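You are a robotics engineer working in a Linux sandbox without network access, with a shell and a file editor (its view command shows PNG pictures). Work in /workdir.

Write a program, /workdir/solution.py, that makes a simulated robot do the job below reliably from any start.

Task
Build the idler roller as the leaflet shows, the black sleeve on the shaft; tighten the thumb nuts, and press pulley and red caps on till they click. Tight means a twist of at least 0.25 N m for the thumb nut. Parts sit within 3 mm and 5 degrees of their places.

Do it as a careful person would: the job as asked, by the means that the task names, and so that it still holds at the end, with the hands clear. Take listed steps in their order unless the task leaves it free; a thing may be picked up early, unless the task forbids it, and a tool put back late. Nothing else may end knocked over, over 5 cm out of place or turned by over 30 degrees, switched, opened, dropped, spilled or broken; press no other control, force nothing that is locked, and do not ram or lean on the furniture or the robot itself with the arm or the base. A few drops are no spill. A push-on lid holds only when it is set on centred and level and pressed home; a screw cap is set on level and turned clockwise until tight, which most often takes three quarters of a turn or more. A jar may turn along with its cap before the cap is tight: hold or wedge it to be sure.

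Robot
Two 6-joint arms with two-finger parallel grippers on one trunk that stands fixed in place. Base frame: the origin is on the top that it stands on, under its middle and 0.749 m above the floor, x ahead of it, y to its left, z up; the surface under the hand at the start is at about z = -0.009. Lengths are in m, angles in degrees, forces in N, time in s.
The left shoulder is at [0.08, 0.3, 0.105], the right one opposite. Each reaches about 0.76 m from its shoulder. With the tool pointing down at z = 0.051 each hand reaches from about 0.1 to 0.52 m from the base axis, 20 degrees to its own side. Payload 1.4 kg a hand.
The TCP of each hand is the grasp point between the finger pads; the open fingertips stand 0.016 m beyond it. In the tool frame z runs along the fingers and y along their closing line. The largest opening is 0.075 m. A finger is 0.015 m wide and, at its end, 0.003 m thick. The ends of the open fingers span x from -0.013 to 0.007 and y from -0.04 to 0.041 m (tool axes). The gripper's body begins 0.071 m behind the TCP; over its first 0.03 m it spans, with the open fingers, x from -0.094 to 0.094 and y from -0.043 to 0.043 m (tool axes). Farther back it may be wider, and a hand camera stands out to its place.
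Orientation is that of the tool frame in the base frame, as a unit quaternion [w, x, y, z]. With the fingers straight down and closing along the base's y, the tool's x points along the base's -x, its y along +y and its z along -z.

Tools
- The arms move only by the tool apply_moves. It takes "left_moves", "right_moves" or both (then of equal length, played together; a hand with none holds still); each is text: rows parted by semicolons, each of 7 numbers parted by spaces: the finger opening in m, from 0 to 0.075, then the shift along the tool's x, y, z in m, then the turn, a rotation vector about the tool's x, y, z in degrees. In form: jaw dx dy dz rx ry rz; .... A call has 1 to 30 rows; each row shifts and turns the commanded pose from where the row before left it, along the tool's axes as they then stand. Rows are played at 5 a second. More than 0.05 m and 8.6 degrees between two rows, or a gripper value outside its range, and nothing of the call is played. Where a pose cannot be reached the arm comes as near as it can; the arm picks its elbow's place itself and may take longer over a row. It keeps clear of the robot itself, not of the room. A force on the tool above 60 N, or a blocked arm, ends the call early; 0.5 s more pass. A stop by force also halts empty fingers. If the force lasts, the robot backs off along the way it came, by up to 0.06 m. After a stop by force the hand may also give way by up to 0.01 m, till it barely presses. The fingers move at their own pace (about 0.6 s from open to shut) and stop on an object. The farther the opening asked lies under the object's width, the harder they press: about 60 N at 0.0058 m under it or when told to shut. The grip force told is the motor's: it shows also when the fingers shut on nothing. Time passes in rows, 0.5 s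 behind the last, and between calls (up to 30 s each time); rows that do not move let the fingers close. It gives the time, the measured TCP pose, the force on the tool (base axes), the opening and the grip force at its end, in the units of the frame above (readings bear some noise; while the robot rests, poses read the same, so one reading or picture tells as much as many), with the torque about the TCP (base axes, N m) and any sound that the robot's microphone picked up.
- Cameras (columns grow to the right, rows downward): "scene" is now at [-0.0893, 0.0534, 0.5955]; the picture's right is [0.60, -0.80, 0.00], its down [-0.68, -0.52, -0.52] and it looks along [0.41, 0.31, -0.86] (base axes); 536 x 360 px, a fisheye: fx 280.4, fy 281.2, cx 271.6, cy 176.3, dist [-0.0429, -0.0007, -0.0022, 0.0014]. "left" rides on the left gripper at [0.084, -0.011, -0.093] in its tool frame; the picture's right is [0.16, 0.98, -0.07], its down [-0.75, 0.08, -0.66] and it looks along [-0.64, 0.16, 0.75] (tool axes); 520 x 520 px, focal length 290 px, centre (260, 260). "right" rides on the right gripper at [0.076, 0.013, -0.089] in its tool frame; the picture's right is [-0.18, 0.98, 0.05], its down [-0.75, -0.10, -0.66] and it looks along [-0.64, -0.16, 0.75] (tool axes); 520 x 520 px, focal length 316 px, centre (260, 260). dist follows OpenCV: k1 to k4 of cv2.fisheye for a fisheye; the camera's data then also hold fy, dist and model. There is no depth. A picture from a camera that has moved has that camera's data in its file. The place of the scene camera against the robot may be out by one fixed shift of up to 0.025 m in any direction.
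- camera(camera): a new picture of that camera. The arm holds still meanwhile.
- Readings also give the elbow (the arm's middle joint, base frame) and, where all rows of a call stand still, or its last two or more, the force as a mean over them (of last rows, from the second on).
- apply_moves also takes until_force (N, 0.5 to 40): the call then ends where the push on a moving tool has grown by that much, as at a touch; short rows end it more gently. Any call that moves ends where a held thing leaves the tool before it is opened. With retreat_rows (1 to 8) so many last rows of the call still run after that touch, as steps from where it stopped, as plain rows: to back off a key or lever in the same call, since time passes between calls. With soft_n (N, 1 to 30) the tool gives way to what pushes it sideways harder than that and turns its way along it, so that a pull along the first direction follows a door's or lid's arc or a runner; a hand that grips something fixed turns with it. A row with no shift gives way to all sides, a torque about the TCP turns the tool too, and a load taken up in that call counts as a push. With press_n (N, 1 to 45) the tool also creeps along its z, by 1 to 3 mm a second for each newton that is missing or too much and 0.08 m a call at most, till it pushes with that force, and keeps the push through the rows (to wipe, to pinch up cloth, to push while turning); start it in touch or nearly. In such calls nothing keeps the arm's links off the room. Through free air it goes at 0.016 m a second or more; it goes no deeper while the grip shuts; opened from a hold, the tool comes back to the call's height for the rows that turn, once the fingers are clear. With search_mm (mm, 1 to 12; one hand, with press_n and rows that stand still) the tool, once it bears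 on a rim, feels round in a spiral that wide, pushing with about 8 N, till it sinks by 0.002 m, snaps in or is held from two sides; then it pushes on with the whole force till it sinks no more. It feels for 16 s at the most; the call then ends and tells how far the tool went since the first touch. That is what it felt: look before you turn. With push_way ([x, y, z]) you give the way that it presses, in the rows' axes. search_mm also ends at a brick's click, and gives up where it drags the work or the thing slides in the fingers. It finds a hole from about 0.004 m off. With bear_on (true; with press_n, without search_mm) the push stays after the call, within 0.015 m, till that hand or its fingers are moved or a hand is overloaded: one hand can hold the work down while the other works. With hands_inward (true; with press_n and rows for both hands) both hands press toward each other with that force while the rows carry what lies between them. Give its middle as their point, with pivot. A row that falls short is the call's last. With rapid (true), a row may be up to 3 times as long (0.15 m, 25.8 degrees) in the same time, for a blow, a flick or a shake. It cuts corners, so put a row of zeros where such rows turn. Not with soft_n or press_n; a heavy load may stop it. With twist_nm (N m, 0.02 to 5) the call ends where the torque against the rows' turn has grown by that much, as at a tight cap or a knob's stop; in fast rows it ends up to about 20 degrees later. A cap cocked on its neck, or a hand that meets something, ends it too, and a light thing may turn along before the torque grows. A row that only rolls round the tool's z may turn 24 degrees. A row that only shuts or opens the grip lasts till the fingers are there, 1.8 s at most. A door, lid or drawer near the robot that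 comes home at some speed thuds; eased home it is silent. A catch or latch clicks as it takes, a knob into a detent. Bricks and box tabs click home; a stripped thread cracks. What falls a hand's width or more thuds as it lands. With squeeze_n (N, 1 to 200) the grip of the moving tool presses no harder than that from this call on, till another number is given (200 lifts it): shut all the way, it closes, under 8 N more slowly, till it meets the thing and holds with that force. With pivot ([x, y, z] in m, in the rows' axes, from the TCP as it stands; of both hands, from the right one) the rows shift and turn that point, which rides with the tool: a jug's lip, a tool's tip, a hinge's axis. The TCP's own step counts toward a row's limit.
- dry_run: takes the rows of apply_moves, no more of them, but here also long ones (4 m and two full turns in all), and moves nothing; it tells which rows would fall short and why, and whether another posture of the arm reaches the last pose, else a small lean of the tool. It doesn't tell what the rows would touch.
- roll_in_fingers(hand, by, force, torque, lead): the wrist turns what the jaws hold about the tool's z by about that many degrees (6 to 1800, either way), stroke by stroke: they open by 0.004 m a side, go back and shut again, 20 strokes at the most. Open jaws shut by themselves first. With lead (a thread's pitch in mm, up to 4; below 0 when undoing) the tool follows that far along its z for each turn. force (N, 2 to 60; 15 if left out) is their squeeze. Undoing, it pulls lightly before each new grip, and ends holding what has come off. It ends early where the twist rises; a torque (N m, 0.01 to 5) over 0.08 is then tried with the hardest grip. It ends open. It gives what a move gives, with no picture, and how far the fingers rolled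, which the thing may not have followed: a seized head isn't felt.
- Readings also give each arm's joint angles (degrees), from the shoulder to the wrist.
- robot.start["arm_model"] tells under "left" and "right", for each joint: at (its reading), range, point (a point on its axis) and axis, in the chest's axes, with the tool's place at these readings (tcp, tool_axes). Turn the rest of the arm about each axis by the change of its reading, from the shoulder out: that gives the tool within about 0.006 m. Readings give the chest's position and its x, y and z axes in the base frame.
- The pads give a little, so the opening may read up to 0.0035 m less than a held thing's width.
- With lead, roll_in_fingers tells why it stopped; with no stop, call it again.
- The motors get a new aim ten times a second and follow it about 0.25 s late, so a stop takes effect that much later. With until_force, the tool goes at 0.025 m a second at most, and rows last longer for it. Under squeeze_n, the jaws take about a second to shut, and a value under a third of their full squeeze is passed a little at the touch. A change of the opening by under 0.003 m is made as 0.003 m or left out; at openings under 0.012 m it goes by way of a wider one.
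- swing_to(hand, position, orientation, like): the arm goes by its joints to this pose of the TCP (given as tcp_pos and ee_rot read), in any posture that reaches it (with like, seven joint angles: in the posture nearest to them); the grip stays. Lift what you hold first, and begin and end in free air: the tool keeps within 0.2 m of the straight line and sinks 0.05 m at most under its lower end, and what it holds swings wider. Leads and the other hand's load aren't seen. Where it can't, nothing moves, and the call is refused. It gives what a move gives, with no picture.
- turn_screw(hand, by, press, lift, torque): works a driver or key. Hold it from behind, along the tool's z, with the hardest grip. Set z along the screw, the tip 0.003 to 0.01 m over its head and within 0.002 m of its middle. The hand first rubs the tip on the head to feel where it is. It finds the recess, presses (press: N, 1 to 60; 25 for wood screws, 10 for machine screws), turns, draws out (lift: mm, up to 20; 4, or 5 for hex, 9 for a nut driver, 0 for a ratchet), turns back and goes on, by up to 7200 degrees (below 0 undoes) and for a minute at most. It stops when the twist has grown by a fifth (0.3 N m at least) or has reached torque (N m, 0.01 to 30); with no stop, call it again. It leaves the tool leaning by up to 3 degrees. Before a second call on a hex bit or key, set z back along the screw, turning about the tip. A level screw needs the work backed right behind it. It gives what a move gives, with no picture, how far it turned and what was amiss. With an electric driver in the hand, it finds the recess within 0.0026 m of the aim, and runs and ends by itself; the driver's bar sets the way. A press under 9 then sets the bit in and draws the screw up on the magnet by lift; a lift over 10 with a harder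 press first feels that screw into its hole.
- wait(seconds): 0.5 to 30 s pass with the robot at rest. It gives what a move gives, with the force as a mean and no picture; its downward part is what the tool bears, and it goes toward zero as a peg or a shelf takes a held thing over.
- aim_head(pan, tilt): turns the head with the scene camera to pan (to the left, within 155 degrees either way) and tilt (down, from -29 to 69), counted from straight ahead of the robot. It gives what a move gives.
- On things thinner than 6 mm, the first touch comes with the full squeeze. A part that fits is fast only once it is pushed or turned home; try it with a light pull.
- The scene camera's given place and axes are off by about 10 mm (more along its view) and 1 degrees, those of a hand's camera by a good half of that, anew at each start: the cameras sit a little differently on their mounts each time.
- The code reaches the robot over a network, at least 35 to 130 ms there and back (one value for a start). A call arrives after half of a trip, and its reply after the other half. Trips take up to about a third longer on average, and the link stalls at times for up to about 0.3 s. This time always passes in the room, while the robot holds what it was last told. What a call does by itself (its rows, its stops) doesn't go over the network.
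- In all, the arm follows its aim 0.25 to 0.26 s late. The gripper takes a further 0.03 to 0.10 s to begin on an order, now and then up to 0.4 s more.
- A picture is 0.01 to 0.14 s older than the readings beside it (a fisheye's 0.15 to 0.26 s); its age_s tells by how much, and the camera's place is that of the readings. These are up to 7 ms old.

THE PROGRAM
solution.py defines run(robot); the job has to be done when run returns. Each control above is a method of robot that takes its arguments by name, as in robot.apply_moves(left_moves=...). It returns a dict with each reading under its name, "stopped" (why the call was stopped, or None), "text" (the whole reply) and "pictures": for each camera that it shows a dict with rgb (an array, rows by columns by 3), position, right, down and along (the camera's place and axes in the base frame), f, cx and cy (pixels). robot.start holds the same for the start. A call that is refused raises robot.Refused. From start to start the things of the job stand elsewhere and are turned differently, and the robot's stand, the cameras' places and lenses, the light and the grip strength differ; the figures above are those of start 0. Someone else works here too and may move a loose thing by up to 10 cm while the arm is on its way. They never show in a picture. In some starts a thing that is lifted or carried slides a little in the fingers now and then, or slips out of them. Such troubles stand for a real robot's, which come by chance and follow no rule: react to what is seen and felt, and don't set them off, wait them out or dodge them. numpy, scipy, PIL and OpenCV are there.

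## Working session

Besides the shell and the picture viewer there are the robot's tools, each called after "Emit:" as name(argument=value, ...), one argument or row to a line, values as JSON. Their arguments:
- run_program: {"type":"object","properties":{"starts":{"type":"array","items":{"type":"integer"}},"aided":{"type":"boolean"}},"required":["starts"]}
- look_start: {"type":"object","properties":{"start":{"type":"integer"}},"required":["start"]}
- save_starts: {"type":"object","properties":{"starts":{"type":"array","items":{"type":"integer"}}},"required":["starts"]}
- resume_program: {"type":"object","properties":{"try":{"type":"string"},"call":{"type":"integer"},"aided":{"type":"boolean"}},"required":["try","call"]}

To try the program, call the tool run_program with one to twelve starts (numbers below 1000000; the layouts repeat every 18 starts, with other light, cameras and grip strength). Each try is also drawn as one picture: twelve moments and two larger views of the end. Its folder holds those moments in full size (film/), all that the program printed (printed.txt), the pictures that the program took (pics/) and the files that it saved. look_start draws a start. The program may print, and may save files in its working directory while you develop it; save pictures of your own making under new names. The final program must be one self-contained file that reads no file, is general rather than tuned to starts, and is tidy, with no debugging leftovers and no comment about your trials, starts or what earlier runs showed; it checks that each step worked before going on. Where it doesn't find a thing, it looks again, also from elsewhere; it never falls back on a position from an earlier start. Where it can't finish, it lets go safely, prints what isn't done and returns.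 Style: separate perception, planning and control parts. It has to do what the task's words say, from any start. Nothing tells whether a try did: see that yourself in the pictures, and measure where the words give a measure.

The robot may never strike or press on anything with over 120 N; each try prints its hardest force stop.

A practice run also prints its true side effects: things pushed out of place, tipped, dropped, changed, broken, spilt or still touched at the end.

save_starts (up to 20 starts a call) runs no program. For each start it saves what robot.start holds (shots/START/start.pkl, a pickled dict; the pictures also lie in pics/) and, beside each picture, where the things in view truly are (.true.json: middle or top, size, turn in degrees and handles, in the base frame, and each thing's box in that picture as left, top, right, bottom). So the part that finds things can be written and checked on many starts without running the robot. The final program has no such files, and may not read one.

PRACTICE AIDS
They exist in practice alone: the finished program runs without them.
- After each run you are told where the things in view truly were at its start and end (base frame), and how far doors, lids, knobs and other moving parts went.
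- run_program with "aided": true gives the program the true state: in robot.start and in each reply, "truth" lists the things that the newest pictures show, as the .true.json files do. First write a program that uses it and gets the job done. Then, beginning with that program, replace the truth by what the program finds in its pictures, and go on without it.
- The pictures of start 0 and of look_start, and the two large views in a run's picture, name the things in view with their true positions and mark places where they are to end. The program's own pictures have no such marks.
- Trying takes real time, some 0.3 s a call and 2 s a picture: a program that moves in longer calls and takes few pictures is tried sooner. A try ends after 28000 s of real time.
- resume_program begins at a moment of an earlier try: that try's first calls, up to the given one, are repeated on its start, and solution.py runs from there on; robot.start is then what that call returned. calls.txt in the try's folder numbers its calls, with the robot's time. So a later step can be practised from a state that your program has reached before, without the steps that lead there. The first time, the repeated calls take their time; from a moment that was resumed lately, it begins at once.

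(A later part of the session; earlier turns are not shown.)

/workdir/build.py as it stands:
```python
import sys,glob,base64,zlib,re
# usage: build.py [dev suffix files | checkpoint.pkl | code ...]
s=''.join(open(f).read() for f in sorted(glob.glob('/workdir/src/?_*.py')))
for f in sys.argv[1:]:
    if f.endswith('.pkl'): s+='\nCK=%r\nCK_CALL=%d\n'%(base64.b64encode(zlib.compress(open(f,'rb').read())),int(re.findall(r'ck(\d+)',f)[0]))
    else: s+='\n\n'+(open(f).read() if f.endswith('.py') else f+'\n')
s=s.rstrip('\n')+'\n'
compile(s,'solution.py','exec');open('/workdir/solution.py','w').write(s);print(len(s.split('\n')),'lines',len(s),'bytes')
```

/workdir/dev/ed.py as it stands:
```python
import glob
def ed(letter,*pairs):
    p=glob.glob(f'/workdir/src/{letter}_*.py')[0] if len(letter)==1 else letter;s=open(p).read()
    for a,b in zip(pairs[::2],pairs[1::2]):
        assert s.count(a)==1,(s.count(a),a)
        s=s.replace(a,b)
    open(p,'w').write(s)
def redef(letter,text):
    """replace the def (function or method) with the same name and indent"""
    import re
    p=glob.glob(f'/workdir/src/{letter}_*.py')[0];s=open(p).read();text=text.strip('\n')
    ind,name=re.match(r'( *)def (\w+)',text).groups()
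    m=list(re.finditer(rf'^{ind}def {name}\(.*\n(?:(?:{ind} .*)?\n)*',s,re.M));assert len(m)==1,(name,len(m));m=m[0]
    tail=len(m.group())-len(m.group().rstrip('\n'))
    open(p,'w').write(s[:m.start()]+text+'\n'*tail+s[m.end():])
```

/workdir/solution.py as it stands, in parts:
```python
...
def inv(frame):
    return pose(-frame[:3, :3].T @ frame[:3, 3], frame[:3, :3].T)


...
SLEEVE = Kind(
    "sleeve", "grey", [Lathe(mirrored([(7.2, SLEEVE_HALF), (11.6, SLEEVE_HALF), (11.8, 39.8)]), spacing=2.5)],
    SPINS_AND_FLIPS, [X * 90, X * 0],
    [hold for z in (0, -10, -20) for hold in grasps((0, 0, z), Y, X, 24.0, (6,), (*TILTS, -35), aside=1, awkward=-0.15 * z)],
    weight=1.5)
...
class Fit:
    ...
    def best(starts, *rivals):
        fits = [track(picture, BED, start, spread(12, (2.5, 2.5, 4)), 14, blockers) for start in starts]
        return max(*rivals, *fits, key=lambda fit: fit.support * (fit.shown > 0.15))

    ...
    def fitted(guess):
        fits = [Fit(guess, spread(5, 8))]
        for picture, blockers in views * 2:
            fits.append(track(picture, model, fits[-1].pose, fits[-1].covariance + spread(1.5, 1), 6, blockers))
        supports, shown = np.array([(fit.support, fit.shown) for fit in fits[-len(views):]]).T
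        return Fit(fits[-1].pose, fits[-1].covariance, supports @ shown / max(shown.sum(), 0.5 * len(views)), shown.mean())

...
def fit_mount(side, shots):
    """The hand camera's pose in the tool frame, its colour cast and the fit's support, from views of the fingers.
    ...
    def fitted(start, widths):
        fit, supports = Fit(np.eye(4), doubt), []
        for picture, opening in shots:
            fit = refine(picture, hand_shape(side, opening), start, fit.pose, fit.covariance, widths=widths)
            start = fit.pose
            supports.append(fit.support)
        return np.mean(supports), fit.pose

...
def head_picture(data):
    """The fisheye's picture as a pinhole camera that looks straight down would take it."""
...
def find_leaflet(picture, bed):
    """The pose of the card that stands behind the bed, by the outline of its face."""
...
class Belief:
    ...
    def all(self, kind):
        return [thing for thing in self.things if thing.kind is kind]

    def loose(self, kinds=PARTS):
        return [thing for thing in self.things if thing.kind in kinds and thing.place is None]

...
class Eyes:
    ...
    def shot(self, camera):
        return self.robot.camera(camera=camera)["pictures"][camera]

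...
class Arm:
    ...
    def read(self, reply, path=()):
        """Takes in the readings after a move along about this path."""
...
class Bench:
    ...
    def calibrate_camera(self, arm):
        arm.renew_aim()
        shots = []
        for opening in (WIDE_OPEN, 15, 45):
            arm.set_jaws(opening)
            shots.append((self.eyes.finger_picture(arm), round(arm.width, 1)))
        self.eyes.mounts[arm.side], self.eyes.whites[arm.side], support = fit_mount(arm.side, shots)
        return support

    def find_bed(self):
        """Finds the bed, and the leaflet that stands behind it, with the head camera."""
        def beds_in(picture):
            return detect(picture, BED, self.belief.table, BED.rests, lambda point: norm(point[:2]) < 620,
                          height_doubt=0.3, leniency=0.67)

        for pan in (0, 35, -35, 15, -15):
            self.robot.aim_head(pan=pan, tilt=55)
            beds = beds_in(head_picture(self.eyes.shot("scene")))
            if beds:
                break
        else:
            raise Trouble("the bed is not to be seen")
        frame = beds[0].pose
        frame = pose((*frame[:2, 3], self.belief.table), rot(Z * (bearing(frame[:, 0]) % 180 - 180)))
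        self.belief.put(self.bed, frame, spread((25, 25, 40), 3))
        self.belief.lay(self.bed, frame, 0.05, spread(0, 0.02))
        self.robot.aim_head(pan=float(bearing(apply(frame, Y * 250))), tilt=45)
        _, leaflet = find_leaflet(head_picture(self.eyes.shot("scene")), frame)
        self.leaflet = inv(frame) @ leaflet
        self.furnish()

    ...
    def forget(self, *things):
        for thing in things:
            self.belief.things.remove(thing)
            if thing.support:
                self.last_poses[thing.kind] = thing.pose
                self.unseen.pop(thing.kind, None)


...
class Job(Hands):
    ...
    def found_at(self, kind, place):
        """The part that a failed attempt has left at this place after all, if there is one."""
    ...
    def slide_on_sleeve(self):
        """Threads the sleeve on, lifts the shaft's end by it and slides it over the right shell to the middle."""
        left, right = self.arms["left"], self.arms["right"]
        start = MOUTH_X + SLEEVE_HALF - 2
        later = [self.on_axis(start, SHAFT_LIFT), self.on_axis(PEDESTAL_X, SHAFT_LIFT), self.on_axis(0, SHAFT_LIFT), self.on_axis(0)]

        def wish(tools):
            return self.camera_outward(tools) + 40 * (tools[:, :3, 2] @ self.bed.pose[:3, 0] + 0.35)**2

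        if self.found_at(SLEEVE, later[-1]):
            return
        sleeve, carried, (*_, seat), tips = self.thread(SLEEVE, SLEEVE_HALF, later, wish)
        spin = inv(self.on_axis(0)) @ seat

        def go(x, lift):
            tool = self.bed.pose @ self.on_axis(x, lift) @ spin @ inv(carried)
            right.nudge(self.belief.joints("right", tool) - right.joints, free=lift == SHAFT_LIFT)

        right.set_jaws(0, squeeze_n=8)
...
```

```bash
cd /workdir && cat src/d_*.py | head -c 29000
```

```text
# ======================================================================================
# Perception: pictures and the fitting of shapes to their edges
# ======================================================================================

# Bounds of log(red / green) and log(blue / green) in a white-balanced picture.
COLOURS = {
    "green": (-9, -0.13, -0.6, 0.04),
    "blue": (-9, -0.12, 0.18, 9),
    "red": (0.5, 9, -1.4, 0.7),
    "bronze": (0.15, 0.8, -9, -0.22),
    "yellow": (0.05, 0.55, -9, -0.35),
    "grey": (-0.2, 0.3, -0.35, 0.2),
}
# Shares of the usual support that will do for a thing, by how surely it is there.
DOUBTFUL, LIKELY, FAINT, DIM, EXPECTED = 1.12, 0.85, 0.78, 0.68, 0.6
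PLAIN = 0.66    # support at which the outline alone tells the green things, whose colour may be pale


def camera_frame(data):
    u, _, v = np.linalg.svd(np.array([data["right"], data["down"], data["along"]]).T)
    return pose(np.array(data["position"]) * 1000, u @ v)


class Picture:
    """A pinhole picture, its camera's pose, and the (shape, pose) pairs that block its view."""

    def __init__(self, rgb, focal, centre, camera, white=(1, 1, 1), blockers=()):
        self.rgb, self.focal, self.centre = rgb, focal, np.array(centre) - 0.5
        self.camera, self.white, self.blockers = camera, np.float32(white), list(blockers)
        self.size = np.array(rgb.shape[1::-1])
        channels = cv2.cvtColor(rgb, cv2.COLOR_RGB2YCrCb) * np.float32([1, 1.5, 1.5])
        self.features = cv2.GaussianBlur(channels, (0, 0), 0.6)
        self.cache = {}

    @property
    def eye(self):
        return self.camera[:3, 3]

    def project(self, points):
        local = (points - self.eye) @ self.camera[:3, :3]
        return local[..., :2] / np.maximum(local[..., 2:], 1e-3) * self.focal + self.centre

    def on_level(self, pixels, height):
        """Where the pixels' rays meet a level plane; far away for rays that miss it."""
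        flat = (np.asarray(pixels, float) - self.centre) / self.focal
        rays = flat @ self.camera[:3, :2].T + self.camera[:3, 2]
        return self.eye + rays * (height - self.eye[2]) / np.minimum(rays[..., 2:], -1e-3)

    def frames(self, points, margin=4):
        pixels = self.project(points)
        return np.all((pixels > margin) & (pixels < self.size - 1 - margin), -1)

    def shows(self, points, blockers=()):
        shown = self.frames(points)
        for shape, frame in [*self.blockers, *blockers]:
            local = inv(frame)
            shown[shown] = ~shape.hides(apply(local, self.eye), apply(local, points[shown]), -0.8)
        return shown

    def sample(self, image, points):
        x, y = np.clip(np.round(self.project(points)), 0, self.size - 1).astype(int).T
        return image[y, x]

    def colour(self, name):
        if name not in self.cache:
            light = np.log(cv2.GaussianBlur(self.rgb / self.white, (0, 0), 1.0) + 4)
            red, blue = light[..., 0] - light[..., 1], light[..., 2] - light[..., 1]
            a, b, c, d = COLOURS[name]
            self.cache[name] = np.float32((red > a) & (red < b) & (blue > c) & (blue < d))
        return self.cache[name]

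    def directions(self, shrink):
        """Edge directions as vectors of the doubled angle, in the shrunk picture."""
        if shrink not in self.cache:
            small = cv2.GaussianBlur(shrunk(self.features, shrink), (0, 0), 0.8)
            gx, gy = (cv2.Sobel(small, cv2.CV_32F, k, 1 - k) / 8 for k in (1, 0))
            xx, yy, xy = (gx * gx).sum(2), (gy * gy).sum(2), (gx * gy).sum(2)
            around = cv2.GaussianBlur(xx + yy, (0, 0), 2.0)
            self.cache[shrink] = np.dstack([xx - yy, 2 * xy]) / (xx + yy + 5 + 0.2 * around)[..., None]
        return self.cache[shrink]

    def agreement(self, pixels, normals, shrink):
        """For each row of pixels, how well the edges there run across the normals."""
        grid = np.float32((pixels + 0.5) / shrink - 0.5)
        seen = cv2.remap(self.directions(shrink), grid, None, cv2.INTER_LINEAR)
        return np.sum(seen * doubled(normals), 2).mean(1)

    def edges_across(self, pixels, normals, reach):
        """Offsets and strengths of the edges found along each normal."""
        steps = np.arange(-reach - 1.5, reach + 1.6, 0.5)
        profile = 0
        for aside in (-1.5, 0, 1.5):
            starts = pixels + aside * normals[:, ::-1] * [-1, 1]
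            grid = np.float32(starts[:, None] + steps[:, None] * normals[:, None])
            profile = profile + cv2.remap(self.features, grid, None, cv2.INTER_CUBIC,
                                          borderMode=cv2.BORDER_REPLICATE) / 3
        slope = norm(profile[:, 2:] - profile[:, :-2])
        a, b, c = slope[:, :-2], slope[:, 1:-1], slope[:, 2:]
        peak = (b > a) & (b >= c)
        return steps[2:-2] + 0.25 * peak * (a - c) / np.minimum(a - 2 * b + c, -1e-6), b * peak

    def contour(self, shape, frame, blockers=()):
        """Indices of the shape's contour points that show, and their share of all."""
        index = shape.contour(apply(inv(frame), self.eye))
        shown = index[self.shows(apply(frame, shape.points[index]), blockers)]
        return shown, shape.lengths[shown].sum() / max(shape.lengths[index].sum(), 1e-9)

    def trace(self, shape, index, frame):
        """Base-frame places, pixels and picture normals of contour points."""
        points = apply(frame, shape.points[index])
        pixels = self.project(points)
        along = unit(self.project(points + 0.1 * shape.tangents[index] @ frame[:3, :3].T) - pixels)
        return points, pixels, along[:, ::-1] * [1, -1]

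    def sensitivity(self, points, normals):
        """Pixels along each normal for a millimetre of each point's shift."""
        local = (points - self.eye) @ self.camera[:3, :3]
        depth = -np.sum(normals * local[:, :2], 1) / local[:, 2]
        return np.c_[normals, depth] * self.focal / local[:, 2:] @ self.camera[:3, :3].T


def shrunk(image, shrink):
    return cv2.resize(image, None, fx=1 / shrink, fy=1 / shrink, interpolation=cv2.INTER_AREA)


def doubled(normals):
    a, b = np.moveaxis(normals, -1, 0)
    return np.float32(np.stack([a * a - b * b, 2 * a * b], -1))


def spread(shift, tilt, axes=np.eye(3)):
    """Covariance of a pose from its deviations along and about the given axes."""
    sigmas = np.r_[np.broadcast_to(shift, 3), np.broadcast_to(tilt, 3)]
    both = np.kron(np.eye(2), axes[:3, :3])
    return both @ np.diag(sigmas**2.0) @ both.T


def difference(a, b):
    return np.r_[a[:3, 3] - b[:3, 3], rotvec(a @ inv(b))]


def moved(frame, change):
    return shifted(turned(frame, change[3:]), change[:3])


def lever(frame, about):
    """How a pose changes with another one to which it is fixed."""
    result = np.eye(6)
    result[:3, 3:] = np.radians(np.cross(np.eye(3), frame[:3, 3] - about[:3, 3])).T
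    return result


@dataclass
class Fit:
    pose: np.ndarray
    covariance: np.ndarray
    support: float = 0.0    # share of the visible contour that lies on edges
    shown: float = 0.0      # share of the contour that is visible


def match_edges(offsets, strengths, width):
    """Each point's mean offset to the edges near it, and how sure that is."""
    weights = (strengths**2 / (strengths**2 + 16) * np.sqrt(np.minimum(strengths, 40) / 10)
               * np.exp(-0.5 * (offsets / width)**2))
    total = weights.sum(1)
    return (weights * offsets).sum(1) / (total + 1e-9), total / (total + 0.08)


def refine(picture, shape, start, prior, covariance, blockers=(), widths=(3, 2, 1.3, 0.9, 0.7)):
    """The pose near start at which the shape's contour lies on the picture's edges."""
    frame, stiffness = start, np.linalg.inv(covariance)
    for stage, width in enumerate(widths):
        if stage % 2 == 0:
            index, shown = picture.contour(shape, frame, blockers)
        if len(index) < 10:
            return Fit(prior, covariance)
        _, origins, across = picture.trace(shape, index, frame)
        offsets, strengths = picture.edges_across(origins, across, np.ceil(2.5 * width + 1))
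        for _ in range(4):
            points, pixels, normals = picture.trace(shape, index, frame)
            gone = np.sum((pixels - origins) * across, 1)
            misses, sure = match_edges(offsets - gone[:, None], strengths, width)
            slopes = picture.sensitivity(points, normals)
            slopes = np.c_[slopes, np.radians(np.cross(points - frame[:3, 3], slopes))]
            if shape.round:
                slopes[:, 3:] -= np.outer(slopes[:, 3:] @ frame[:3, 2], frame[:3, 2])
            weighted = slopes.T * sure * shape.weights[index] / (2 * width)**2
            information = weighted @ slopes + stiffness
            frame = moved(frame, np.linalg.solve(
                information, weighted @ misses + stiffness @ difference(prior, frame)))
    seen = unit(cv2.remap(picture.directions(1), np.float32(pixels[None]), None, cv2.INTER_LINEAR)[0])
    parallel = np.sum(seen * doubled(normals), 1) > 0.6
    support = np.average(sure * parallel, weights=shape.weights[index] + 1e-9)
    return Fit(frame, np.linalg.inv(information), support, shown)


def slide(picture, kind, frame, reach, shrink, index=None):
    """Best match within reach (shrunk pixels) of the pose: its score and its shift in pixels."""
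    key = (shrink, kind.colour, reach)
    if key not in picture.cache:
        layers = [*np.moveaxis(picture.directions(shrink), 2, 0),
                  shrunk(picture.colour(kind.colour), shrink)]
        picture.cache[key] = [sliding_window_view(np.pad(layer, 2 * reach + 1), (2 * reach + 1,) * 2)
                              for layer in layers]
    cosines, sines, colour = picture.cache[key]

    def windows(layer, pixels):
        cells = np.round((pixels + 0.5) / shrink + reach + 0.5)
        x, y = np.clip(cells, 0, np.array(layer.shape[1::-1]) - 1).astype(int).T
        return layer[y, x].reshape(len(x), -1)

    if index is None:
        index = kind.shape.coarse_contour(apply(inv(frame), picture.eye))
    _, pixels, normals = picture.trace(kind.shape, index, frame)
    cosine, sine = doubled(normals).T
    scores = cosine @ windows(cosines, pixels) + sine @ windows(sines, pixels)
    scores = scores / len(index) + 0.5 * windows(colour, picture.project(apply(frame, kind.core))).mean(0)
    row, column = divmod(scores.argmax(), 2 * reach + 1)
    return scores.max(), (np.array([column, row]) - reach) * shrink


def track(picture, kind, prior, covariance, reach, blockers=()):
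    """Finds a thing again within about reach (mm) of where it is believed to be."""
    index, _ = picture.contour(kind.shape, prior, blockers)
    if len(index) < 10:
        return Fit(prior, covariance)
    size = apply(inv(picture.camera) @ prior, kind.shape.points[index].mean(0))[2] / picture.focal
    shrink = 1 if reach < 16 * size else 2
    _, shift = slide(picture, kind, prior, int(reach / size / shrink) + 1, shrink,
                     index[::len(index) // 250 + 1])
    start = shifted(prior, picture.camera[:3, :2] @ shift * size)
    return refine(picture, kind.shape, start, prior, covariance, blockers)


def refit_bed(picture, frame, blockers=()):
    """The best fit of the bed some way round a pose, at which its outline may have caught wrong edges."""
    def best(starts, *rivals):
        fits = [track(picture, BED, start, spread(12, (2.5, 2.5, 4)), 14, blockers) for start in starts]
        return max(*rivals, *fits, key=lambda fit: fit.support * (fit.shown > 0.15))

    fit, random = best([turned(frame, Z * yaw) for yaw in range(-12, 13, 4)]), np.random.default_rng(0)
    for _ in range(4):
        fit = best([shifted(turned(fit.pose, random.normal(0, (2, 2, 4)), pivot), (pivot - picture.eye) * random.normal(0, 0.05))
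                    for pivot in apply(fit.pose, random.choice(BED.shape.points, 3))], fit)
    return fit


# ======================================================================================
# Perception: finding things in a picture
# ======================================================================================

def surroundings(picture, shape, frame, distance=4.0):
    """Pixels on a ring a little outside the shape's outline."""
    hull = cv2.convexHull(np.float32(picture.project(apply(frame, shape.points[::3]))))[:, 0]
    ring = np.vstack([hull, hull[:1]])
    along = np.r_[0, np.cumsum(norm(np.diff(ring, axis=0)))]
    at = np.linspace(0, along[-1], 48, endpoint=False)
    ring = np.c_[np.interp(at, along, ring[:, 0]), np.interp(at, along, ring[:, 1])]
    normals = np.array([normal for _, _, normal, _ in polygon_sides(ring)])
    ring += normals * max(3.0, distance * picture.focal / norm(frame[:3, 3] - picture.eye))
    x, y = np.clip(np.round(ring), 0, picture.size - 1).astype(int).T
    return y, x


def unmistakable(kind, fit):
    return kind.colour == "green" and fit.support > PLAIN


def looks_like(picture, kind, fit, blockers=()):
    """Whether the inside of the outline has the colour of that kind of part."""
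    core = apply(fit.pose, kind.core)
    core = core[picture.shows(core, blockers)]
    return len(core) < 3 or picture.sample(picture.colour(kind.colour), core).mean() > 0.4 or unmistakable(kind, fit)


def supported(kind, fit, leniency):
    """Whether enough of the contour lies on edges; a nut on its side shows ridges rather than an outline."""
    return fit.support > leniency * kind.support * (0.8 if kind is NUT and abs(fit.pose[2, 2]) < 0.7 else 1)


def plausible(picture, kind, fit, blockers=(), leniency=1.0):
    return (supported(kind, fit, leniency) and fit.shown > (0.05 if kind in (BED, SHAFT) else 0.15)
            and (kind.colour == "grey" or leniency == EXPECTED or looks_like(picture, kind, fit, blockers)))


def knurled(picture, frame):
    """Whether the side of a nut's head shows its ridges."""
    facing = bearing(apply(inv(frame), picture.eye))
    side = np.array([heading(facing + aside) * 12.4 + Z * 15 for aside in np.arange(-52, 53, 7.5)])
    light = picture.sample(picture.features[..., 0], apply(frame, side * NUT.shape.scale))
    return np.median(abs(np.diff(light, 2))) > 0.12 * light.mean()


def gleams(picture, frame):
    """Whether a bright streak runs along a shaft."""
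    axis, across = apply(frame, np.outer(range(-70, 71, 7), Z)), unit(np.cross(frame[:3, 2], frame[:3, 3] - picture.eye))
    light = np.array([np.median(picture.sample(picture.features[..., 0], axis + across * aside)) for aside in np.arange(-10, 10.1, 0.5)])
    flanks = np.maximum(np.minimum.accumulate(light), np.minimum.accumulate(light[::-1])[::-1])
    return (light - flanks).max() > 0.2 * light.mean()


def stands_out(picture, kind, fit):
    """Whether the outline parts a thing from its surroundings, unlike a patch of something else."""
    frame, light = fit.pose, picture.features[..., 0]
    ring = surroundings(picture, kind.shape, frame)
    if kind.colour != "grey":
        return picture.colour(kind.colour)[ring].mean() < 0.35 or unmistakable(kind, fit)
    if kind is SHAFT:
        return gleams(picture, frame)
    if kind is NUT:
        face = frame @ pose(Z * NUT.shape.high[2] * (frame[2, 2] > 0))
        hole, rim = (np.median(picture.sample(light, apply(face, [heading(a) * radius for a in range(0, 360, 30)])))
                     for radius in (2, 5.3))
        return knurled(picture, frame) if abs(frame[2, 2]) < 0.7 else hole < 0.85 * max(rim, 0.7 * np.median(light[ring]))
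    inside, outside = picture.sample(picture.features, apply(frame, kind.core)), np.median(picture.features[ring], 0)
    dark = np.percentile(inside[:, 0], 25) < 0.6 * np.percentile(light, 90)
    return dark and np.median(norm((inside - outside) * [1, 2, 2])) > 0.25 * outside[0]


WIDE_SEARCH = (4, 3, 2, 1.3, 0.9, 0.7)


def detect(picture, kind, floor, rests, where=lambda point: True, blockers=(), height_doubt=5, leniency=1.0):
    """All things of a kind that lie on the floor height in one of the rests, best first."""
    shape, reach = kind.shape, 14

    def shrink_at(point):
        return max(1, round(2 * shape.radius * picture.focal / norm(point - picture.eye) / 60))

    def best_of(rest, yaws, point, shrink, cells):
        frames = [kind.lying(rest, yaw, np.r_[point[:2], floor]) for yaw in yaws]
        results = [slide(picture, kind, frame, cells, shrink) for frame in frames]
        best = int(np.argmax([score for score, _ in results]))
        score, shift = results[best]
        return score, yaws[best], picture.on_level(picture.project(point) + shift, point[2])

    def worth_trying(pixel, point, shrink):
        size = reach + 0.5 * shape.radius * picture.focal / norm(point - picture.eye) / shrink
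        (x0, y0), (x1, y1) = np.maximum(pixel / shrink + [[-size], [size]], 0).astype(int)
        edges = norm(picture.directions(shrink)[y0:y1, x0:x1]) > 0.4
        colour = picture.colour(kind.colour)[y0 * shrink:y1 * shrink, x0 * shrink:x1 * shrink]
        return edges.sum() > 25 and colour.sum() > (shape.radius * picture.focal / norm(point - picture.eye))**2 / 8

    found = []
    for rest in rests:
        height = apply(kind.lying(rest, 0, Z * floor), shape.middle)[2]
        step = 10 if shape.radius > 40 else 20
        upright = kind.round and abs(rot(rest)[2, 2]) > 0.9
        yaws = [0] if upright else range(0, 360 if kind in (SHAFT, NUT, RED_CAP) or rest[1] else 180, step)
        leads, row = [], 10
        while row < picture.size[1]:
            shrink = shrink_at(picture.on_level([picture.centre[0], row], height))
            pixels = np.array([(x, row) for x in range(10, picture.size[0], 2 * reach * shrink - 3)])
            points = picture.on_level(pixels, height)
            leads += [best_of(rest, yaws, point, shrink, reach)
                      for pixel, point, shown in zip(pixels, points, picture.shows(points, blockers))
                      if shown and where(point) and worth_trying(pixel, point, shrink)]
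            row += 2 * reach * shrink - 3
        tried = []
        for score, yaw, point in sorted(leads, key=lambda lead: -lead[0]):
            if score < 0.5 or len(tried) > kind.count + 3:
                break
            if any(norm(point - other) < 12 for other in tried):
                continue
            tried.append(point)
            for share in (1, 0.5, 0.25):
                near = [yaw + step * share * k + flip for k in (0, -1, 1)
                        for flip in ((0, 180) if kind is SHAFT else (0,))]
                shrink = max(1, round(shrink_at(point) * max(share, 0.5)))
                _, yaw, point = best_of(rest, near[:1] if upright else near, point, shrink, 7)
            start = kind.lying(rest, yaw, np.r_[point[:2], floor])
            doubt = spread((15, 15, height_doubt), (2, 2, 15))
            if kind is SHELL and start[2, 1] < -0.5:
                doubt = doubt + spread(0, (0, 0, 15), start)
            starts = [start, kind.reversed(start)] if kind is SHAFT else [start]
            fit = max((refine(picture, shape, each, each, doubt, blockers, WIDE_SEARCH) for each in starts),
                      key=lambda fit: fit.support)
            if (supported(kind, fit, leniency) and fit.shown > 0.75 and stands_out(picture, kind, fit)
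                    and looks_like(picture, kind, fit, blockers)):
                found.append(fit)
    kept = []
    for fit in sorted(found, key=lambda fit: -fit.support):
        if not any(overlap(kind, fit.pose, kind, other.pose) for other in kept):
            kept.append(fit)
    return kept


def reconcile(views, kind, guesses):
    """The fit that suits some views best, each a picture and its blockers; the thing lies about as guessed, or the other way round."""
    model = SHAFT_ENDS.resize(kind.shape.scale) if kind is SHAFT else kind

    def fitted(guess):
        fits = [Fit(guess, spread(5, 8))]
        for picture, blockers in views * 2:
            fits.append(track(picture, model, fits[-1].pose, fits[-1].covariance + spread(1.5, 1), 6, blockers))
        supports, shown = np.array([(fit.support, fit.shown) for fit in fits[-len(views):]]).T
        return Fit(fits[-1].pose, fits[-1].covariance, supports @ shown / max(shown.sum(), 0.5 * len(views)), shown.mean())

    guesses = guesses + [kind.reversed(guess) for guess in guesses if kind not in (SLEEVE, PULLEY)]
    best = max((fitted(guess @ pose(Z * slid)) for guess in guesses for slid in ((0, 8, -8) if kind is SHAFT else (0,))),
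               key=lambda fit: fit.support)
    middle = apply(best.pose, kind.shape.middle)
    turns = [heading(yaw) * 22 for yaw in range(0, 360, 45)] + [Z * yaw for yaw in (15, -15, 30, -30)]
    rival = max((fitted(turned(best.pose, each, middle)) for each in turns), key=lambda fit: fit.support)
    return rival if rival.support > best.support + 0.04 else best


def overlap(kind, frame, other, other_frame, slack=3.0):
    """Whether two things would take up the same room."""
    core = apply(inv(other_frame) @ frame, kind.core)
    return np.mean(other.shape.distance(core) < slack) > 0.3


def find_tray(pictures, parts, table):
    """The pose and size of the tray round these points, by the straight edges of its rim."""
    middle = np.r_[parts[:, :2].mean(0), table]

    def best_rim(yaw):
        normal, along = heading(yaw), heading(yaw + 90)
        offsets = ((parts - middle) @ normal).max() + np.arange(8, 170, 1.5)
        starts = middle + offsets[:, None, None] * normal + np.arange(-100, 101, 10)[:, None] * along
        total, count = 0, 20
        for picture in pictures:
            inside = ((picture.eye - middle) @ normal < offsets)[:, None, None]
            for points in (starts + Z * TRAY_RIM - normal * np.where(inside, 0, 3),
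                           starts + inside * (Z * TRAY_FLOOR - 3 * normal)):
                pixels = picture.project(points)
                normals = unit(picture.project(points + along) - pixels)[..., ::-1] * [1, -1]
                total = total + picture.agreement(pixels, normals, 2) * points.shape[1]
                count = count + picture.frames(points).sum(1)
        scores = total / count
        return scores.max(), offsets[scores.argmax()]

    scores, offsets = np.array([best_rim(yaw) for yaw in range(360)]).T.reshape(2, 4, 90)
    yaw = scores.sum(0).argmax()
    ahead, left, behind, right = offsets[:, yaw]
    frame = pose(middle, rot(Z * yaw)) @ pose(((ahead - behind) / 2, (left - right) / 2, 0))
    return frame, (ahead + behind, left + right)


def fit_mount(side, shots):
    """The hand camera's pose in the tool frame, its colour cast and the fit's support, from views of the fingers.

    Each shot is a picture whose camera pose is the stated one in the tool frame, and the opening.
    """
    stated = shots[0][0].camera
    doubt = lever(np.eye(4), stated) @ spread((6, 3, 6), 0.4) @ lever(np.eye(4), stated).T

    def fitted(start, widths):
        fit, supports = Fit(np.eye(4), doubt), []
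        for picture, opening in shots:
            fit = refine(picture, hand_shape(side, opening), start, fit.pose, fit.covariance, widths=widths)
            start = fit.pose
            supports.append(fit.support)
        return np.mean(supports), fit.pose

    shifts = np.mgrid[-21:22:1.5, -21:22:1.5, -12:13:1.5].reshape(3, 29, -1)[[1, 2, 0]].transpose(1, 2, 0)
    scores = 0
    for picture, opening in shots:
        shape = hand_shape(side, opening)
        index = shape.contour(picture.eye)
        points, _, normals = picture.trace(shape, index[shape.weights[index] > 0.5][::4], np.eye(4))
        scores = scores + np.array([picture.agreement(picture.project(points + level[:, None]), normals, 4)
                                    for level in shifts])
    starts = [pose(shifts[level, scores[level].argmax()]) for level in np.argsort(-scores.max(1))[:7]]
    _, best = max((fitted(start, (3, 1.5, 1)) for start in starts), key=lambda each: each[0])
    support, hand = fitted(best, (1.5, 0.9))
    white = np.mean([picture.sample(picture.rgb, apply(hand, list(itertools.product(
        range(-18, 3, 2), (opening / 2 + 1, -opening / 2 - 1), range(-35, -12, 2))))) for picture, opening in shots], (0, 1))
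    return inv(hand) @ stated, np.float32(white / white[1]), support


def head_picture(data):
    """The fisheye's picture as a pinhole camera that looks straight down would take it."""
    fisheye = camera_frame(data)
    camera = pose(fisheye[:3, 3], np.array([-Y, -X, -Z]).T)
    focal, centre, size = 260.0, (560.5, 700.5), (1120, 700)
    pixels = np.dstack(np.meshgrid(np.arange(size[0]), np.arange(size[1]))) + 0.5
    rays = np.dstack([(pixels - centre) / focal, np.ones(size[::-1])]) @ camera[:3, :3].T @ fisheye[:3, :3]
    theta = np.arctan2(norm(rays[..., :2]), rays[..., 2])
    radius = theta * np.polyval([*data["dist"][::-1], 1], theta**2)
    source = unit(rays[..., :2]) * radius[..., None] * [data["f"], data["fy"]] + [data["cx"], data["cy"]]
    rgb = cv2.remap(data["rgb"], np.float32(source - 0.5), None, cv2.INTER_CUBIC)
    picture = Picture(rgb, focal, centre, camera)
    bench = np.array([(x, y, 0.0) for x in range(60, 420, 10) for y in range(-450, 451, 10)])
    colours = picture.sample(cv2.blur(rgb, (3, 3)), bench) + 1.0
    colours = colours[colours[:, 1] > np.median(colours[:, 1])]
    # The bench may be greenish itself, so a little more green than it has must count.
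    picture.white = np.float32(np.median(colours / colours[:, 1:2], 0) * [1.046, 1, 1.02])
    return picture


def find_leaflet(picture, bed):
    """The pose of the card that stands behind the bed, by the outline of its face."""
    half, depth, height = LEAFLET_SIZE
    corners = np.array([(-half, -depth, 0), (half, -depth, 0), (half, 0, height), (-half, 0, height)])
    sides = np.roll(corners, -1, 0) - corners
    points = np.vstack([corners + share * sides for share in np.linspace(0.03, 0.97, 16)])
    tangents = np.tile(unit(sides), (16, 1))
    places = apply(bed, list(itertools.product(range(-220, 221, 7), range(170, 420, 6), [0])))
    best = (-1, None)
    for yaw in np.arange(-40, 41, 2.0):
        axes = rot(Z * yaw) @ bed[:3, :3]
        pixels, ahead = (picture.project(places[:, None] + p @ axes.T) for p in (points, points + tangents))
        scores = picture.agreement(pixels, unit(ahead - pixels)[..., ::-1] * [1, -1], 3)
        best = max(best, (scores.max(), pose(places[scores.argmax()], axes)), key=lambda b: b[0])
    return best
```

```bash
cd /workdir && cat src/d_*.py | tail -c +29001; cat src/e_*.py
```

```text
# ======================================================================================
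# Perception: what is believed about the arms and the things
# ======================================================================================

LINK_MASSES = ((1, (0, 0, 130), 1.2), (2, (120, 0, 55), 0.9), (3, (20, 0, -65), 0.85), (5, (0, 0, -80), 0.8))
USUAL_TORQUES = np.array([0, 8, 5.5, 0, 0, 0])
SAG = np.array([0, 0.06, 0.11, 0.42, 0.94, 0])     # degrees for each N m that the readings miss
STIFFNESS = np.radians([72, 80, 72, 14, 10, 10])    # N m for each degree that a joint is off its aim


def weight_torques(side, joints):
    frames, torques = link_frames(side, joints), np.zeros(6)
    for link, point, mass in LINK_MASSES:
        rise = np.degrees(jacobian(side, joints, apply(frames[link], point))[2, :link + 1])
        torques[:link + 1] -= rise * mass * 9.81e-3
    return torques


@dataclass(eq=False)
class Thing:
    kind: Kind
    pose: np.ndarray
    place: np.ndarray | None = None     # on the bed, once it is built in
    support: float = 0.0                # of its last fit

    @property
    def middle(self):
        return apply(self.pose, self.kind.shape.middle)

    @property
    def solid(self):
        return self.kind.shape, self.pose


class Belief:
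    """A Kalman filter over the arms' errors, the kit's size, the table's height and the things' poses."""

    WOBBLE = 0.12   # error of a joint that changes as the joint turns

    def __init__(self):
        self.covariance, self.slots, self.values, self.things = np.zeros((0, 0)), {}, {}, []
        for side in SIDES:
            self.add((side, "offsets"), np.zeros(6), spread((2.5, 2, 2), (2.5, 2.5, 3)))
            self.add((side, "wobble"), np.zeros(6), spread(self.WOBBLE, self.WOBBLE))
            self.add((side, "base"), pose(arm_base(side), rot(Y * -1.2)), spread(4, (0.2, 0.4, 0.1)))
            self.add((side, "hand"), np.eye(4), spread(1.2, 0.4))
        self.add("scale", np.array([0.975]), [[0.035**2]])
        self.add("table", np.array([-5.0]), [[6.0**2]])
        self.resize()
        self.bed = Thing(BED, np.eye(4))

    @property
    def scale(self):
        return self.values["scale"][0]

    @property
    def table(self):
        return self.values["table"][0]

    def all(self, kind):
        return [thing for thing in self.things if thing.kind is kind]

    def loose(self, kinds=PARTS):
        return [thing for thing in self.things if thing.kind in kinds and thing.place is None]

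    def resize(self):
        for kind in (BED, *PARTS):
            kind.resize(self.scale)

    def add(self, key, value, covariance):
        size = len(self.covariance)
        self.slots[key], self.values[key] = slice(size, size + len(covariance)), value
        self.covariance = block_diag(self.covariance, covariance)

    def joint_errors(self, side, joints):
        return (self.values[side, "offsets"] + self.values[side, "wobble"]
                + SAG * (weight_torques(side, joints) - USUAL_TORQUES))

    def stand(self, side):
        return self.values[side, "base"] @ pose(-arm_base(side))

    def tool(self, side, joints):
        """Where the hand truly is at these joint readings."""
        return self.stand(side) @ forward(side, joints + self.joint_errors(side, joints)) @ self.values[side, "hand"]

    def rough_joints(self, side, tools):
        nominal = inv(self.stand(side)) @ tools @ inv(self.values[side, "hand"])
        return inverse(side, nominal) - self.values[side, "offsets"]

    def joints(self, side, tool):
        """The joint readings at which the hand truly is at this pose."""
        rough = self.rough_joints(side, tool)
        if np.isnan(rough).any():
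            raise Trouble("a pose is out of reach")
        return rough + self.values[side, "offsets"] - self.joint_errors(side, rough)

    def levers(self, side, joints, point):
        """The joints' torques (N m) for each newton of a force at this point of the hand."""
        stand = self.stand(side)
        slopes = jacobian(side, joints + self.joint_errors(side, joints), apply(inv(stand), point))
        return np.degrees(stand[:3, :3] @ slopes[:3]) / 1000

    def arm_moved(self, side, travel):
        slot, kept = self.slots[side, "wobble"], np.exp(-travel / 10)
        self.values[side, "wobble"] *= kept
        self.covariance[slot] *= kept[:, None]
        self.covariance[:, slot] *= kept
        self.covariance[slot, slot] += np.diag(self.WOBBLE**2 * (1 - kept**2))

    def put(self, thing, frame, doubt=spread(40, 20)):
        """Forgets where the thing was."""
        if thing not in self.slots:
            self.add(thing, None, doubt)
        if thing not in self.things:
            self.things.append(thing)
        thing.pose, thing.place, slot = frame, None, self.slots[thing]
        self.covariance[slot] = self.covariance[:, slot] = 0
        self.covariance[slot, slot] = doubt

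    def shake(self, thing, shift, yaw):
        """The thing may have slid over the table by about this much."""
        slot = self.slots[thing]
        self.covariance[slot, slot] += spread((shift, shift, 0), (0, 0, yaw))

    def distrust(self, side):
        """The arm's errors are less well known than was thought."""
        slot = self.slots[side, "offsets"]
        self.covariance[slot, slot] += spread(0.7, 0.7)

    def mount(self, thing, place):
        """From now on the thing goes with the bed."""
        thing.pose, thing.place = self.bed.pose @ place, place

    def matrix(self, slopes):
        result = np.zeros((len(next(iter(slopes.values()))), len(self.covariance)))
        for key, slope in slopes.items():
            result[:, self.slots[key]] = slope
        return result

    def doubt(self, slopes):
        return slopes @ self.covariance @ slopes.T

    def learn(self, slopes, before, change, after=0):
        """A quantity with these slopes and the covariance before is now changed, with the one after."""
        gain = self.covariance @ slopes.T @ np.linalg.inv(before)
        self.covariance -= gain @ (before - after) @ gain.T
        self.covariance = (self.covariance + self.covariance.T) / 2
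        step = gain @ change
        for key, slot in self.slots.items():
            if isinstance(key, Thing):
                key.pose = key.kind.nearest(moved(key.pose, step[slot]), key.pose)
            elif self.values[key].ndim == 2:
                self.values[key] = moved(self.values[key], step[slot])
            else:
                self.values[key] = self.values[key] + step[slot]
        for thing in self.things:
            if thing.place is not None:
                self.mount(thing, thing.place)
        if abs(self.scale - BED.shape.scale) > 0.0004:
            self.resize()

    def constrain(self, slopes, change, noise):
        slopes = self.matrix(slopes)
        self.learn(slopes, self.doubt(slopes) + noise, change)

    def lay(self, thing, resting, height_doubt, tilt_doubt):
        """The thing has the height over the table and the tilt of this resting pose."""
        self.constrain({thing: np.eye(6)[2:5], "table": [[-1], [0], [0]]}, difference(resting, thing.pose)[2:5],
                       block_diag(height_doubt**2, tilt_doubt[3:5, 3:5]))

    def tie(self, thing, place, doubt):
        """The thing is about at this place on the bed."""
        self.put(thing, self.bed.pose @ place)
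        self.constrain({thing: np.eye(6), self.bed: -lever(thing.pose, self.bed.pose)}, np.zeros(6), doubt)

    def hand_slopes(self, side, joints, frame):
        """How the place of a pose, as reckoned through this arm, depends on the arm's errors."""
        tool, by_joints = self.tool(side, joints), jacobian(side, joints + self.values[side, "offsets"], frame[:3, 3])
        return {(side, "offsets"): -by_joints, (side, "wobble"): -by_joints,
                (side, "base"): -lever(frame, self.values[side, "base"]),
                (side, "hand"): -lever(frame, tool) @ np.kron(np.eye(2), tool[:3, :3])}

    def sight(self, side, joints, eye, thing):
        """Slopes and covariance of the pose at which a hand camera should see the thing."""
        ray = np.r_[thing.pose[:3, 3] - eye, 0, 0, 0][:, None]
        slopes = self.matrix({**self.hand_slopes(side, joints, thing.pose), thing: np.eye(6),
                              "scale": -ray / self.scale})
        return slopes, self.doubt(slopes) + ray @ ray.T * thing.kind.size_doubt**2 + spread(0.15, 12 / thing.kind.shape.radius)


class Eyes:
    """Takes pictures with the hand cameras and keeps the belief up to date."""

    def __init__(self, robot, belief):
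        self.robot, self.belief, self.mounts, self.whites = robot, belief, {}, {}

    def shot(self, camera):
        return self.robot.camera(camera=camera)["pictures"][camera]

    def finger_picture(self, arm):
        """A picture with the stated camera pose in the tool frame."""
        data = self.shot(arm.side)
        mount = inv(forward(arm.side, arm.motors)) @ camera_frame(data)
        return Picture(data["rgb"], data["f"], (data["cx"], data["cy"]), mount)

    def picture(self, arm):
        picture = self.finger_picture(arm)
        picture.white = self.whites[arm.side]
        self.locate(picture, arm)
        return picture

    def locate(self, picture, arm):
        tool = arm.tool
        picture.camera = tool @ self.mounts[arm.side]
        picture.blockers = [(hand_shape(arm.side, round(arm.width)), tool)]
        for thing, grip in arm.held.items():
            thing.pose = tool @ grip.pose

    def in_front_of(self, picture, thing):
        """The other things that may hide a part of this one."""
        def cone(other):
            return np.degrees(np.arcsin(min(1, other.kind.shape.radius / norm(other.middle - picture.eye))))

        return [other.solid for other in self.belief.things if other is not thing
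                and angle(other.middle - picture.eye, thing.middle - picture.eye) < cone(other) + cone(thing)]

    def match(self, picture, thing, doubt, starts=(), leniency=LIKELY):
        """The thing's fit in the picture, if it is seen about where it is believed to be."""
        def surprise(fit):
            change = difference(fit.pose, thing.pose)
            return change @ np.linalg.solve(doubt, change)

        blockers = self.in_front_of(picture, thing)
        across = np.cross(np.eye(3), unit(thing.middle - picture.eye))
        reach = min(45, 1.5 + 2.5 * np.sqrt(np.trace(across @ doubt[:3, :3] @ across.T)))
        fits = [refine(picture, thing.kind.shape, start, thing.pose, doubt, blockers) for start in starts]
        fit = max(fits or [track(picture, thing.kind, thing.pose, doubt, reach, blockers)],
                  key=lambda fit: fit.support - 0.004 * surprise(fit))
        return fit if surprise(fit) < 60 and plausible(picture, thing.kind, fit, blockers, leniency) else None

    def follow(self, picture, arm, thing, *starts, leniency=LIKELY):
        """Whether a thing that is not in the hand is seen; if so, the belief learns from it."""
        slopes, doubt = self.belief.sight(arm.side, arm.joints, picture.eye, thing)
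        fit = self.match(picture, thing, doubt, starts, leniency)
        pushed = None if starts or thing.kind is not BED else self.pushed_bed(picture, fit.support if fit else 0)
        if pushed:
            self.belief.shake(thing, 10, 6)
            fit = self.follow(picture, arm, thing, pushed.pose)
            if not fit and pushed.support > PLAIN:
                self.belief.distrust(arm.side)
        elif fit:
            thing.support = fit.support
            self.belief.learn(slopes, doubt, difference(fit.pose, thing.pose), fit.covariance)
            self.locate(picture, arm)
        return fit

    def pushed_bed(self, picture, support):
        """A clearly better fit of the bed some way off, if the one at its believed pose has only this poor support."""
        if support > PLAIN:
            return None
        best = refit_bed(picture, self.belief.bed.pose, self.in_front_of(picture, self.belief.bed))
        return best if best.support > max(support, BED.support) + 0.1 and best.shown > 0.15 else None

    def better_pose(self, picture, thing, fit):
        """Another pose of a loose thing, if one matches the picture clearly better than this fit does."""
        def merit(frame, support):
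            # The gleams on a shell's back are easily taken for the edges of its hollow.
            return support - 0.14 * (kind is SHELL and frame[2, 1] < -0.5)

        kind, starts, doubt = thing.kind, [thing.pose], spread(4, (2, 2, 8))
        if kind is SHAFT:
            starts = [thing.pose @ pose(Z * slid) for slid in (0, 14, -14)]
        if kind is SHELL and abs(thing.pose[2, 2]) < 0.7:
            hollow_up = turned(thing.pose, swing(thing.pose[:3, 1], Z * np.sign(thing.pose[2, 1])), thing.middle)
            hollow_up = hollow_up if hollow_up[2, 1] < 0 else kind.reversed(hollow_up)
            starts = [kind.reversed(hollow_up)] + [turned(hollow_up, hollow_up[:3, 2] * roll, thing.middle) for roll in range(-24, 25, 12)]
        blockers = self.in_front_of(picture, thing)
        rivals = [track(picture, kind, start, doubt + spread(0, (0, 0, 8 * (merit(start, 0) < 0)), start), 8, blockers) for start in starts]
        best = max(rivals, key=lambda rival: merit(rival.pose, rival.support))
        better = not fit or merit(best.pose, best.support) > merit(fit.pose, fit.support) + 0.07
        return best.pose if better and best.shown > 0.6 and plausible(picture, kind, best, blockers) else None

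    def follow_held(self, picture, arm, thing):
        """Whether a held thing is seen; if so, its pose in the fingers is corrected."""
        tool = arm.tool
        axes = np.kron(np.eye(2), tool[:3, :3])
        doubt = axes @ arm.held[thing].covariance @ axes.T
        fit = self.match(picture, thing, doubt + spread(0.1, 0.2, tool), leniency=EXPECTED)
        sliding = doubt + spread((3, 0.3, 3), (1, 8, 1), tool)
        slid = self.match(picture, thing, sliding)
        if slid and (not fit or slid.support > fit.support + 0.03):
            fit = slid
        if not fit or fit.support < 0.72:
            blockers = self.in_front_of(picture, thing)
            swung = max((track(picture, thing.kind, turned(thing.pose, tool[:3, 1] * tilt, thing.middle), sliding, 8, blockers)
                         for tilt in range(-36, 37, 12)), key=lambda each: each.support)
            if swung.support > (fit.support if fit else 0) + 0.08 and plausible(picture, thing.kind, swung, blockers):
                fit = swung
        if fit:
            arm.held[thing] = Fit(inv(tool) @ fit.pose, axes.T @ fit.covariance @ axes)
            self.locate(picture, arm)
        return fit
```

```bash
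cd /workdir && cat > /tmp/e1.py <<'E'
exec(open('/workdir/dev/ed.py').read())
ed('h','''        self.eyes.mounts[arm.side], self.eyes.whites[arm.side], support = fit_mount(arm.side, shots)
        return support
''','''        self.eyes.mounts[arm.side], self.eyes.whites[arm.side] = fit_mount(arm.side, shots)
''','''        _, leaflet = find_leaflet(head_picture(self.eyes.shot("scene")), frame)
        self.leaflet = inv(frame) @ leaflet
''','''        self.leaflet = inv(frame) @ find_leaflet(head_picture(self.eyes.shot("scene")), frame)
''')
ed('d',"its colour cast and the fit's support, from views","and its colour cast, from views","pose in the tool frame, and its colour","pose in the tool frame and its colour",
'''    support, hand = fitted(best, (1.5, 0.9))''','''    _, hand = fitted(best, (1.5, 0.9))''','np.float32(white / white[1]), support','np.float32(white / white[1])',
'''key=lambda b: b[0])
    return best
''','''key=lambda each: each[0])
    return best[1]
''')
ed('j','''        if self.found_at(SLEEVE, later[-1]):
''','''        self.forget(*{*self.belief.all(SLEEVE)} - {*self.belief.loose()})   # a failed attempt may have left it anywhere
        if self.found_at(SLEEVE, later[-1]):
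''')
E
python /tmp/e1.py; python build.py; awk '{print length}' solution.py | sort -n | awk '{a[int($1/10)]++} END{for(k=10;k<16;k++) print k*10, a[k]}'; awk 'length>130{print FILENAME":"FNR": "$0}' src/*.py | cut -c1-60
```

```text
2967 lines 152408 bytes
100 149
110 86
120 40
130 20
140 4
150 1
src/c_parts.py:139:                  (10.2, HEAD - SHAFT_HAL
src/c_parts.py:159:     + [hold for way in (Z, -Z) for y in 
src/d_vision.py:297:     light = np.array([np.median(picture
src/d_vision.py:389:     """The fit that suits some views be
src/e_belief.py:276:             starts = [kind.reversed(hol
src/e_belief.py:278:         rivals = [track(picture, kind, 
src/f_planning.py:60:         frame = turned(frame, unit(np.
src/f_planning.py:211:             leaning, leaving = zip(*(
src/f_planning.py:226:         ending = awkward + [self.reac
src/f_planning.py:287:         spins = bearing(frames[0][:3,
src/g_control.py:40:         own, extra = weight_torques(sel
src/h_scene.py:100:         self.planner.furnish([(shape, or
src/h_scene.py:155:                 unseen[picture.frames(sp
src/h_scene.py:178:         blockers = self.planner.fixed_so
src/h_scene.py:182:                 if not any(overlap(kind,
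src/h_scene.py:196:         if sum(stands_out(picture, kind,
src/h_scene.py:228:             picture, kind, floors[kind],
src/h_scene.py:266:         """The nearest pose in which the
src/h_scene.py:271:             on_bed, *in_trays = [shape.d
src/j_job.py:75:         return next((thing for thing in sel
src/j_job.py:150:         others = [self.belief.joints("righ
src/j_job.py:158:             if not right.settle(self.bed.p
src/j_job.py:178:         later = [self.on_axis(start, SHAFT
```

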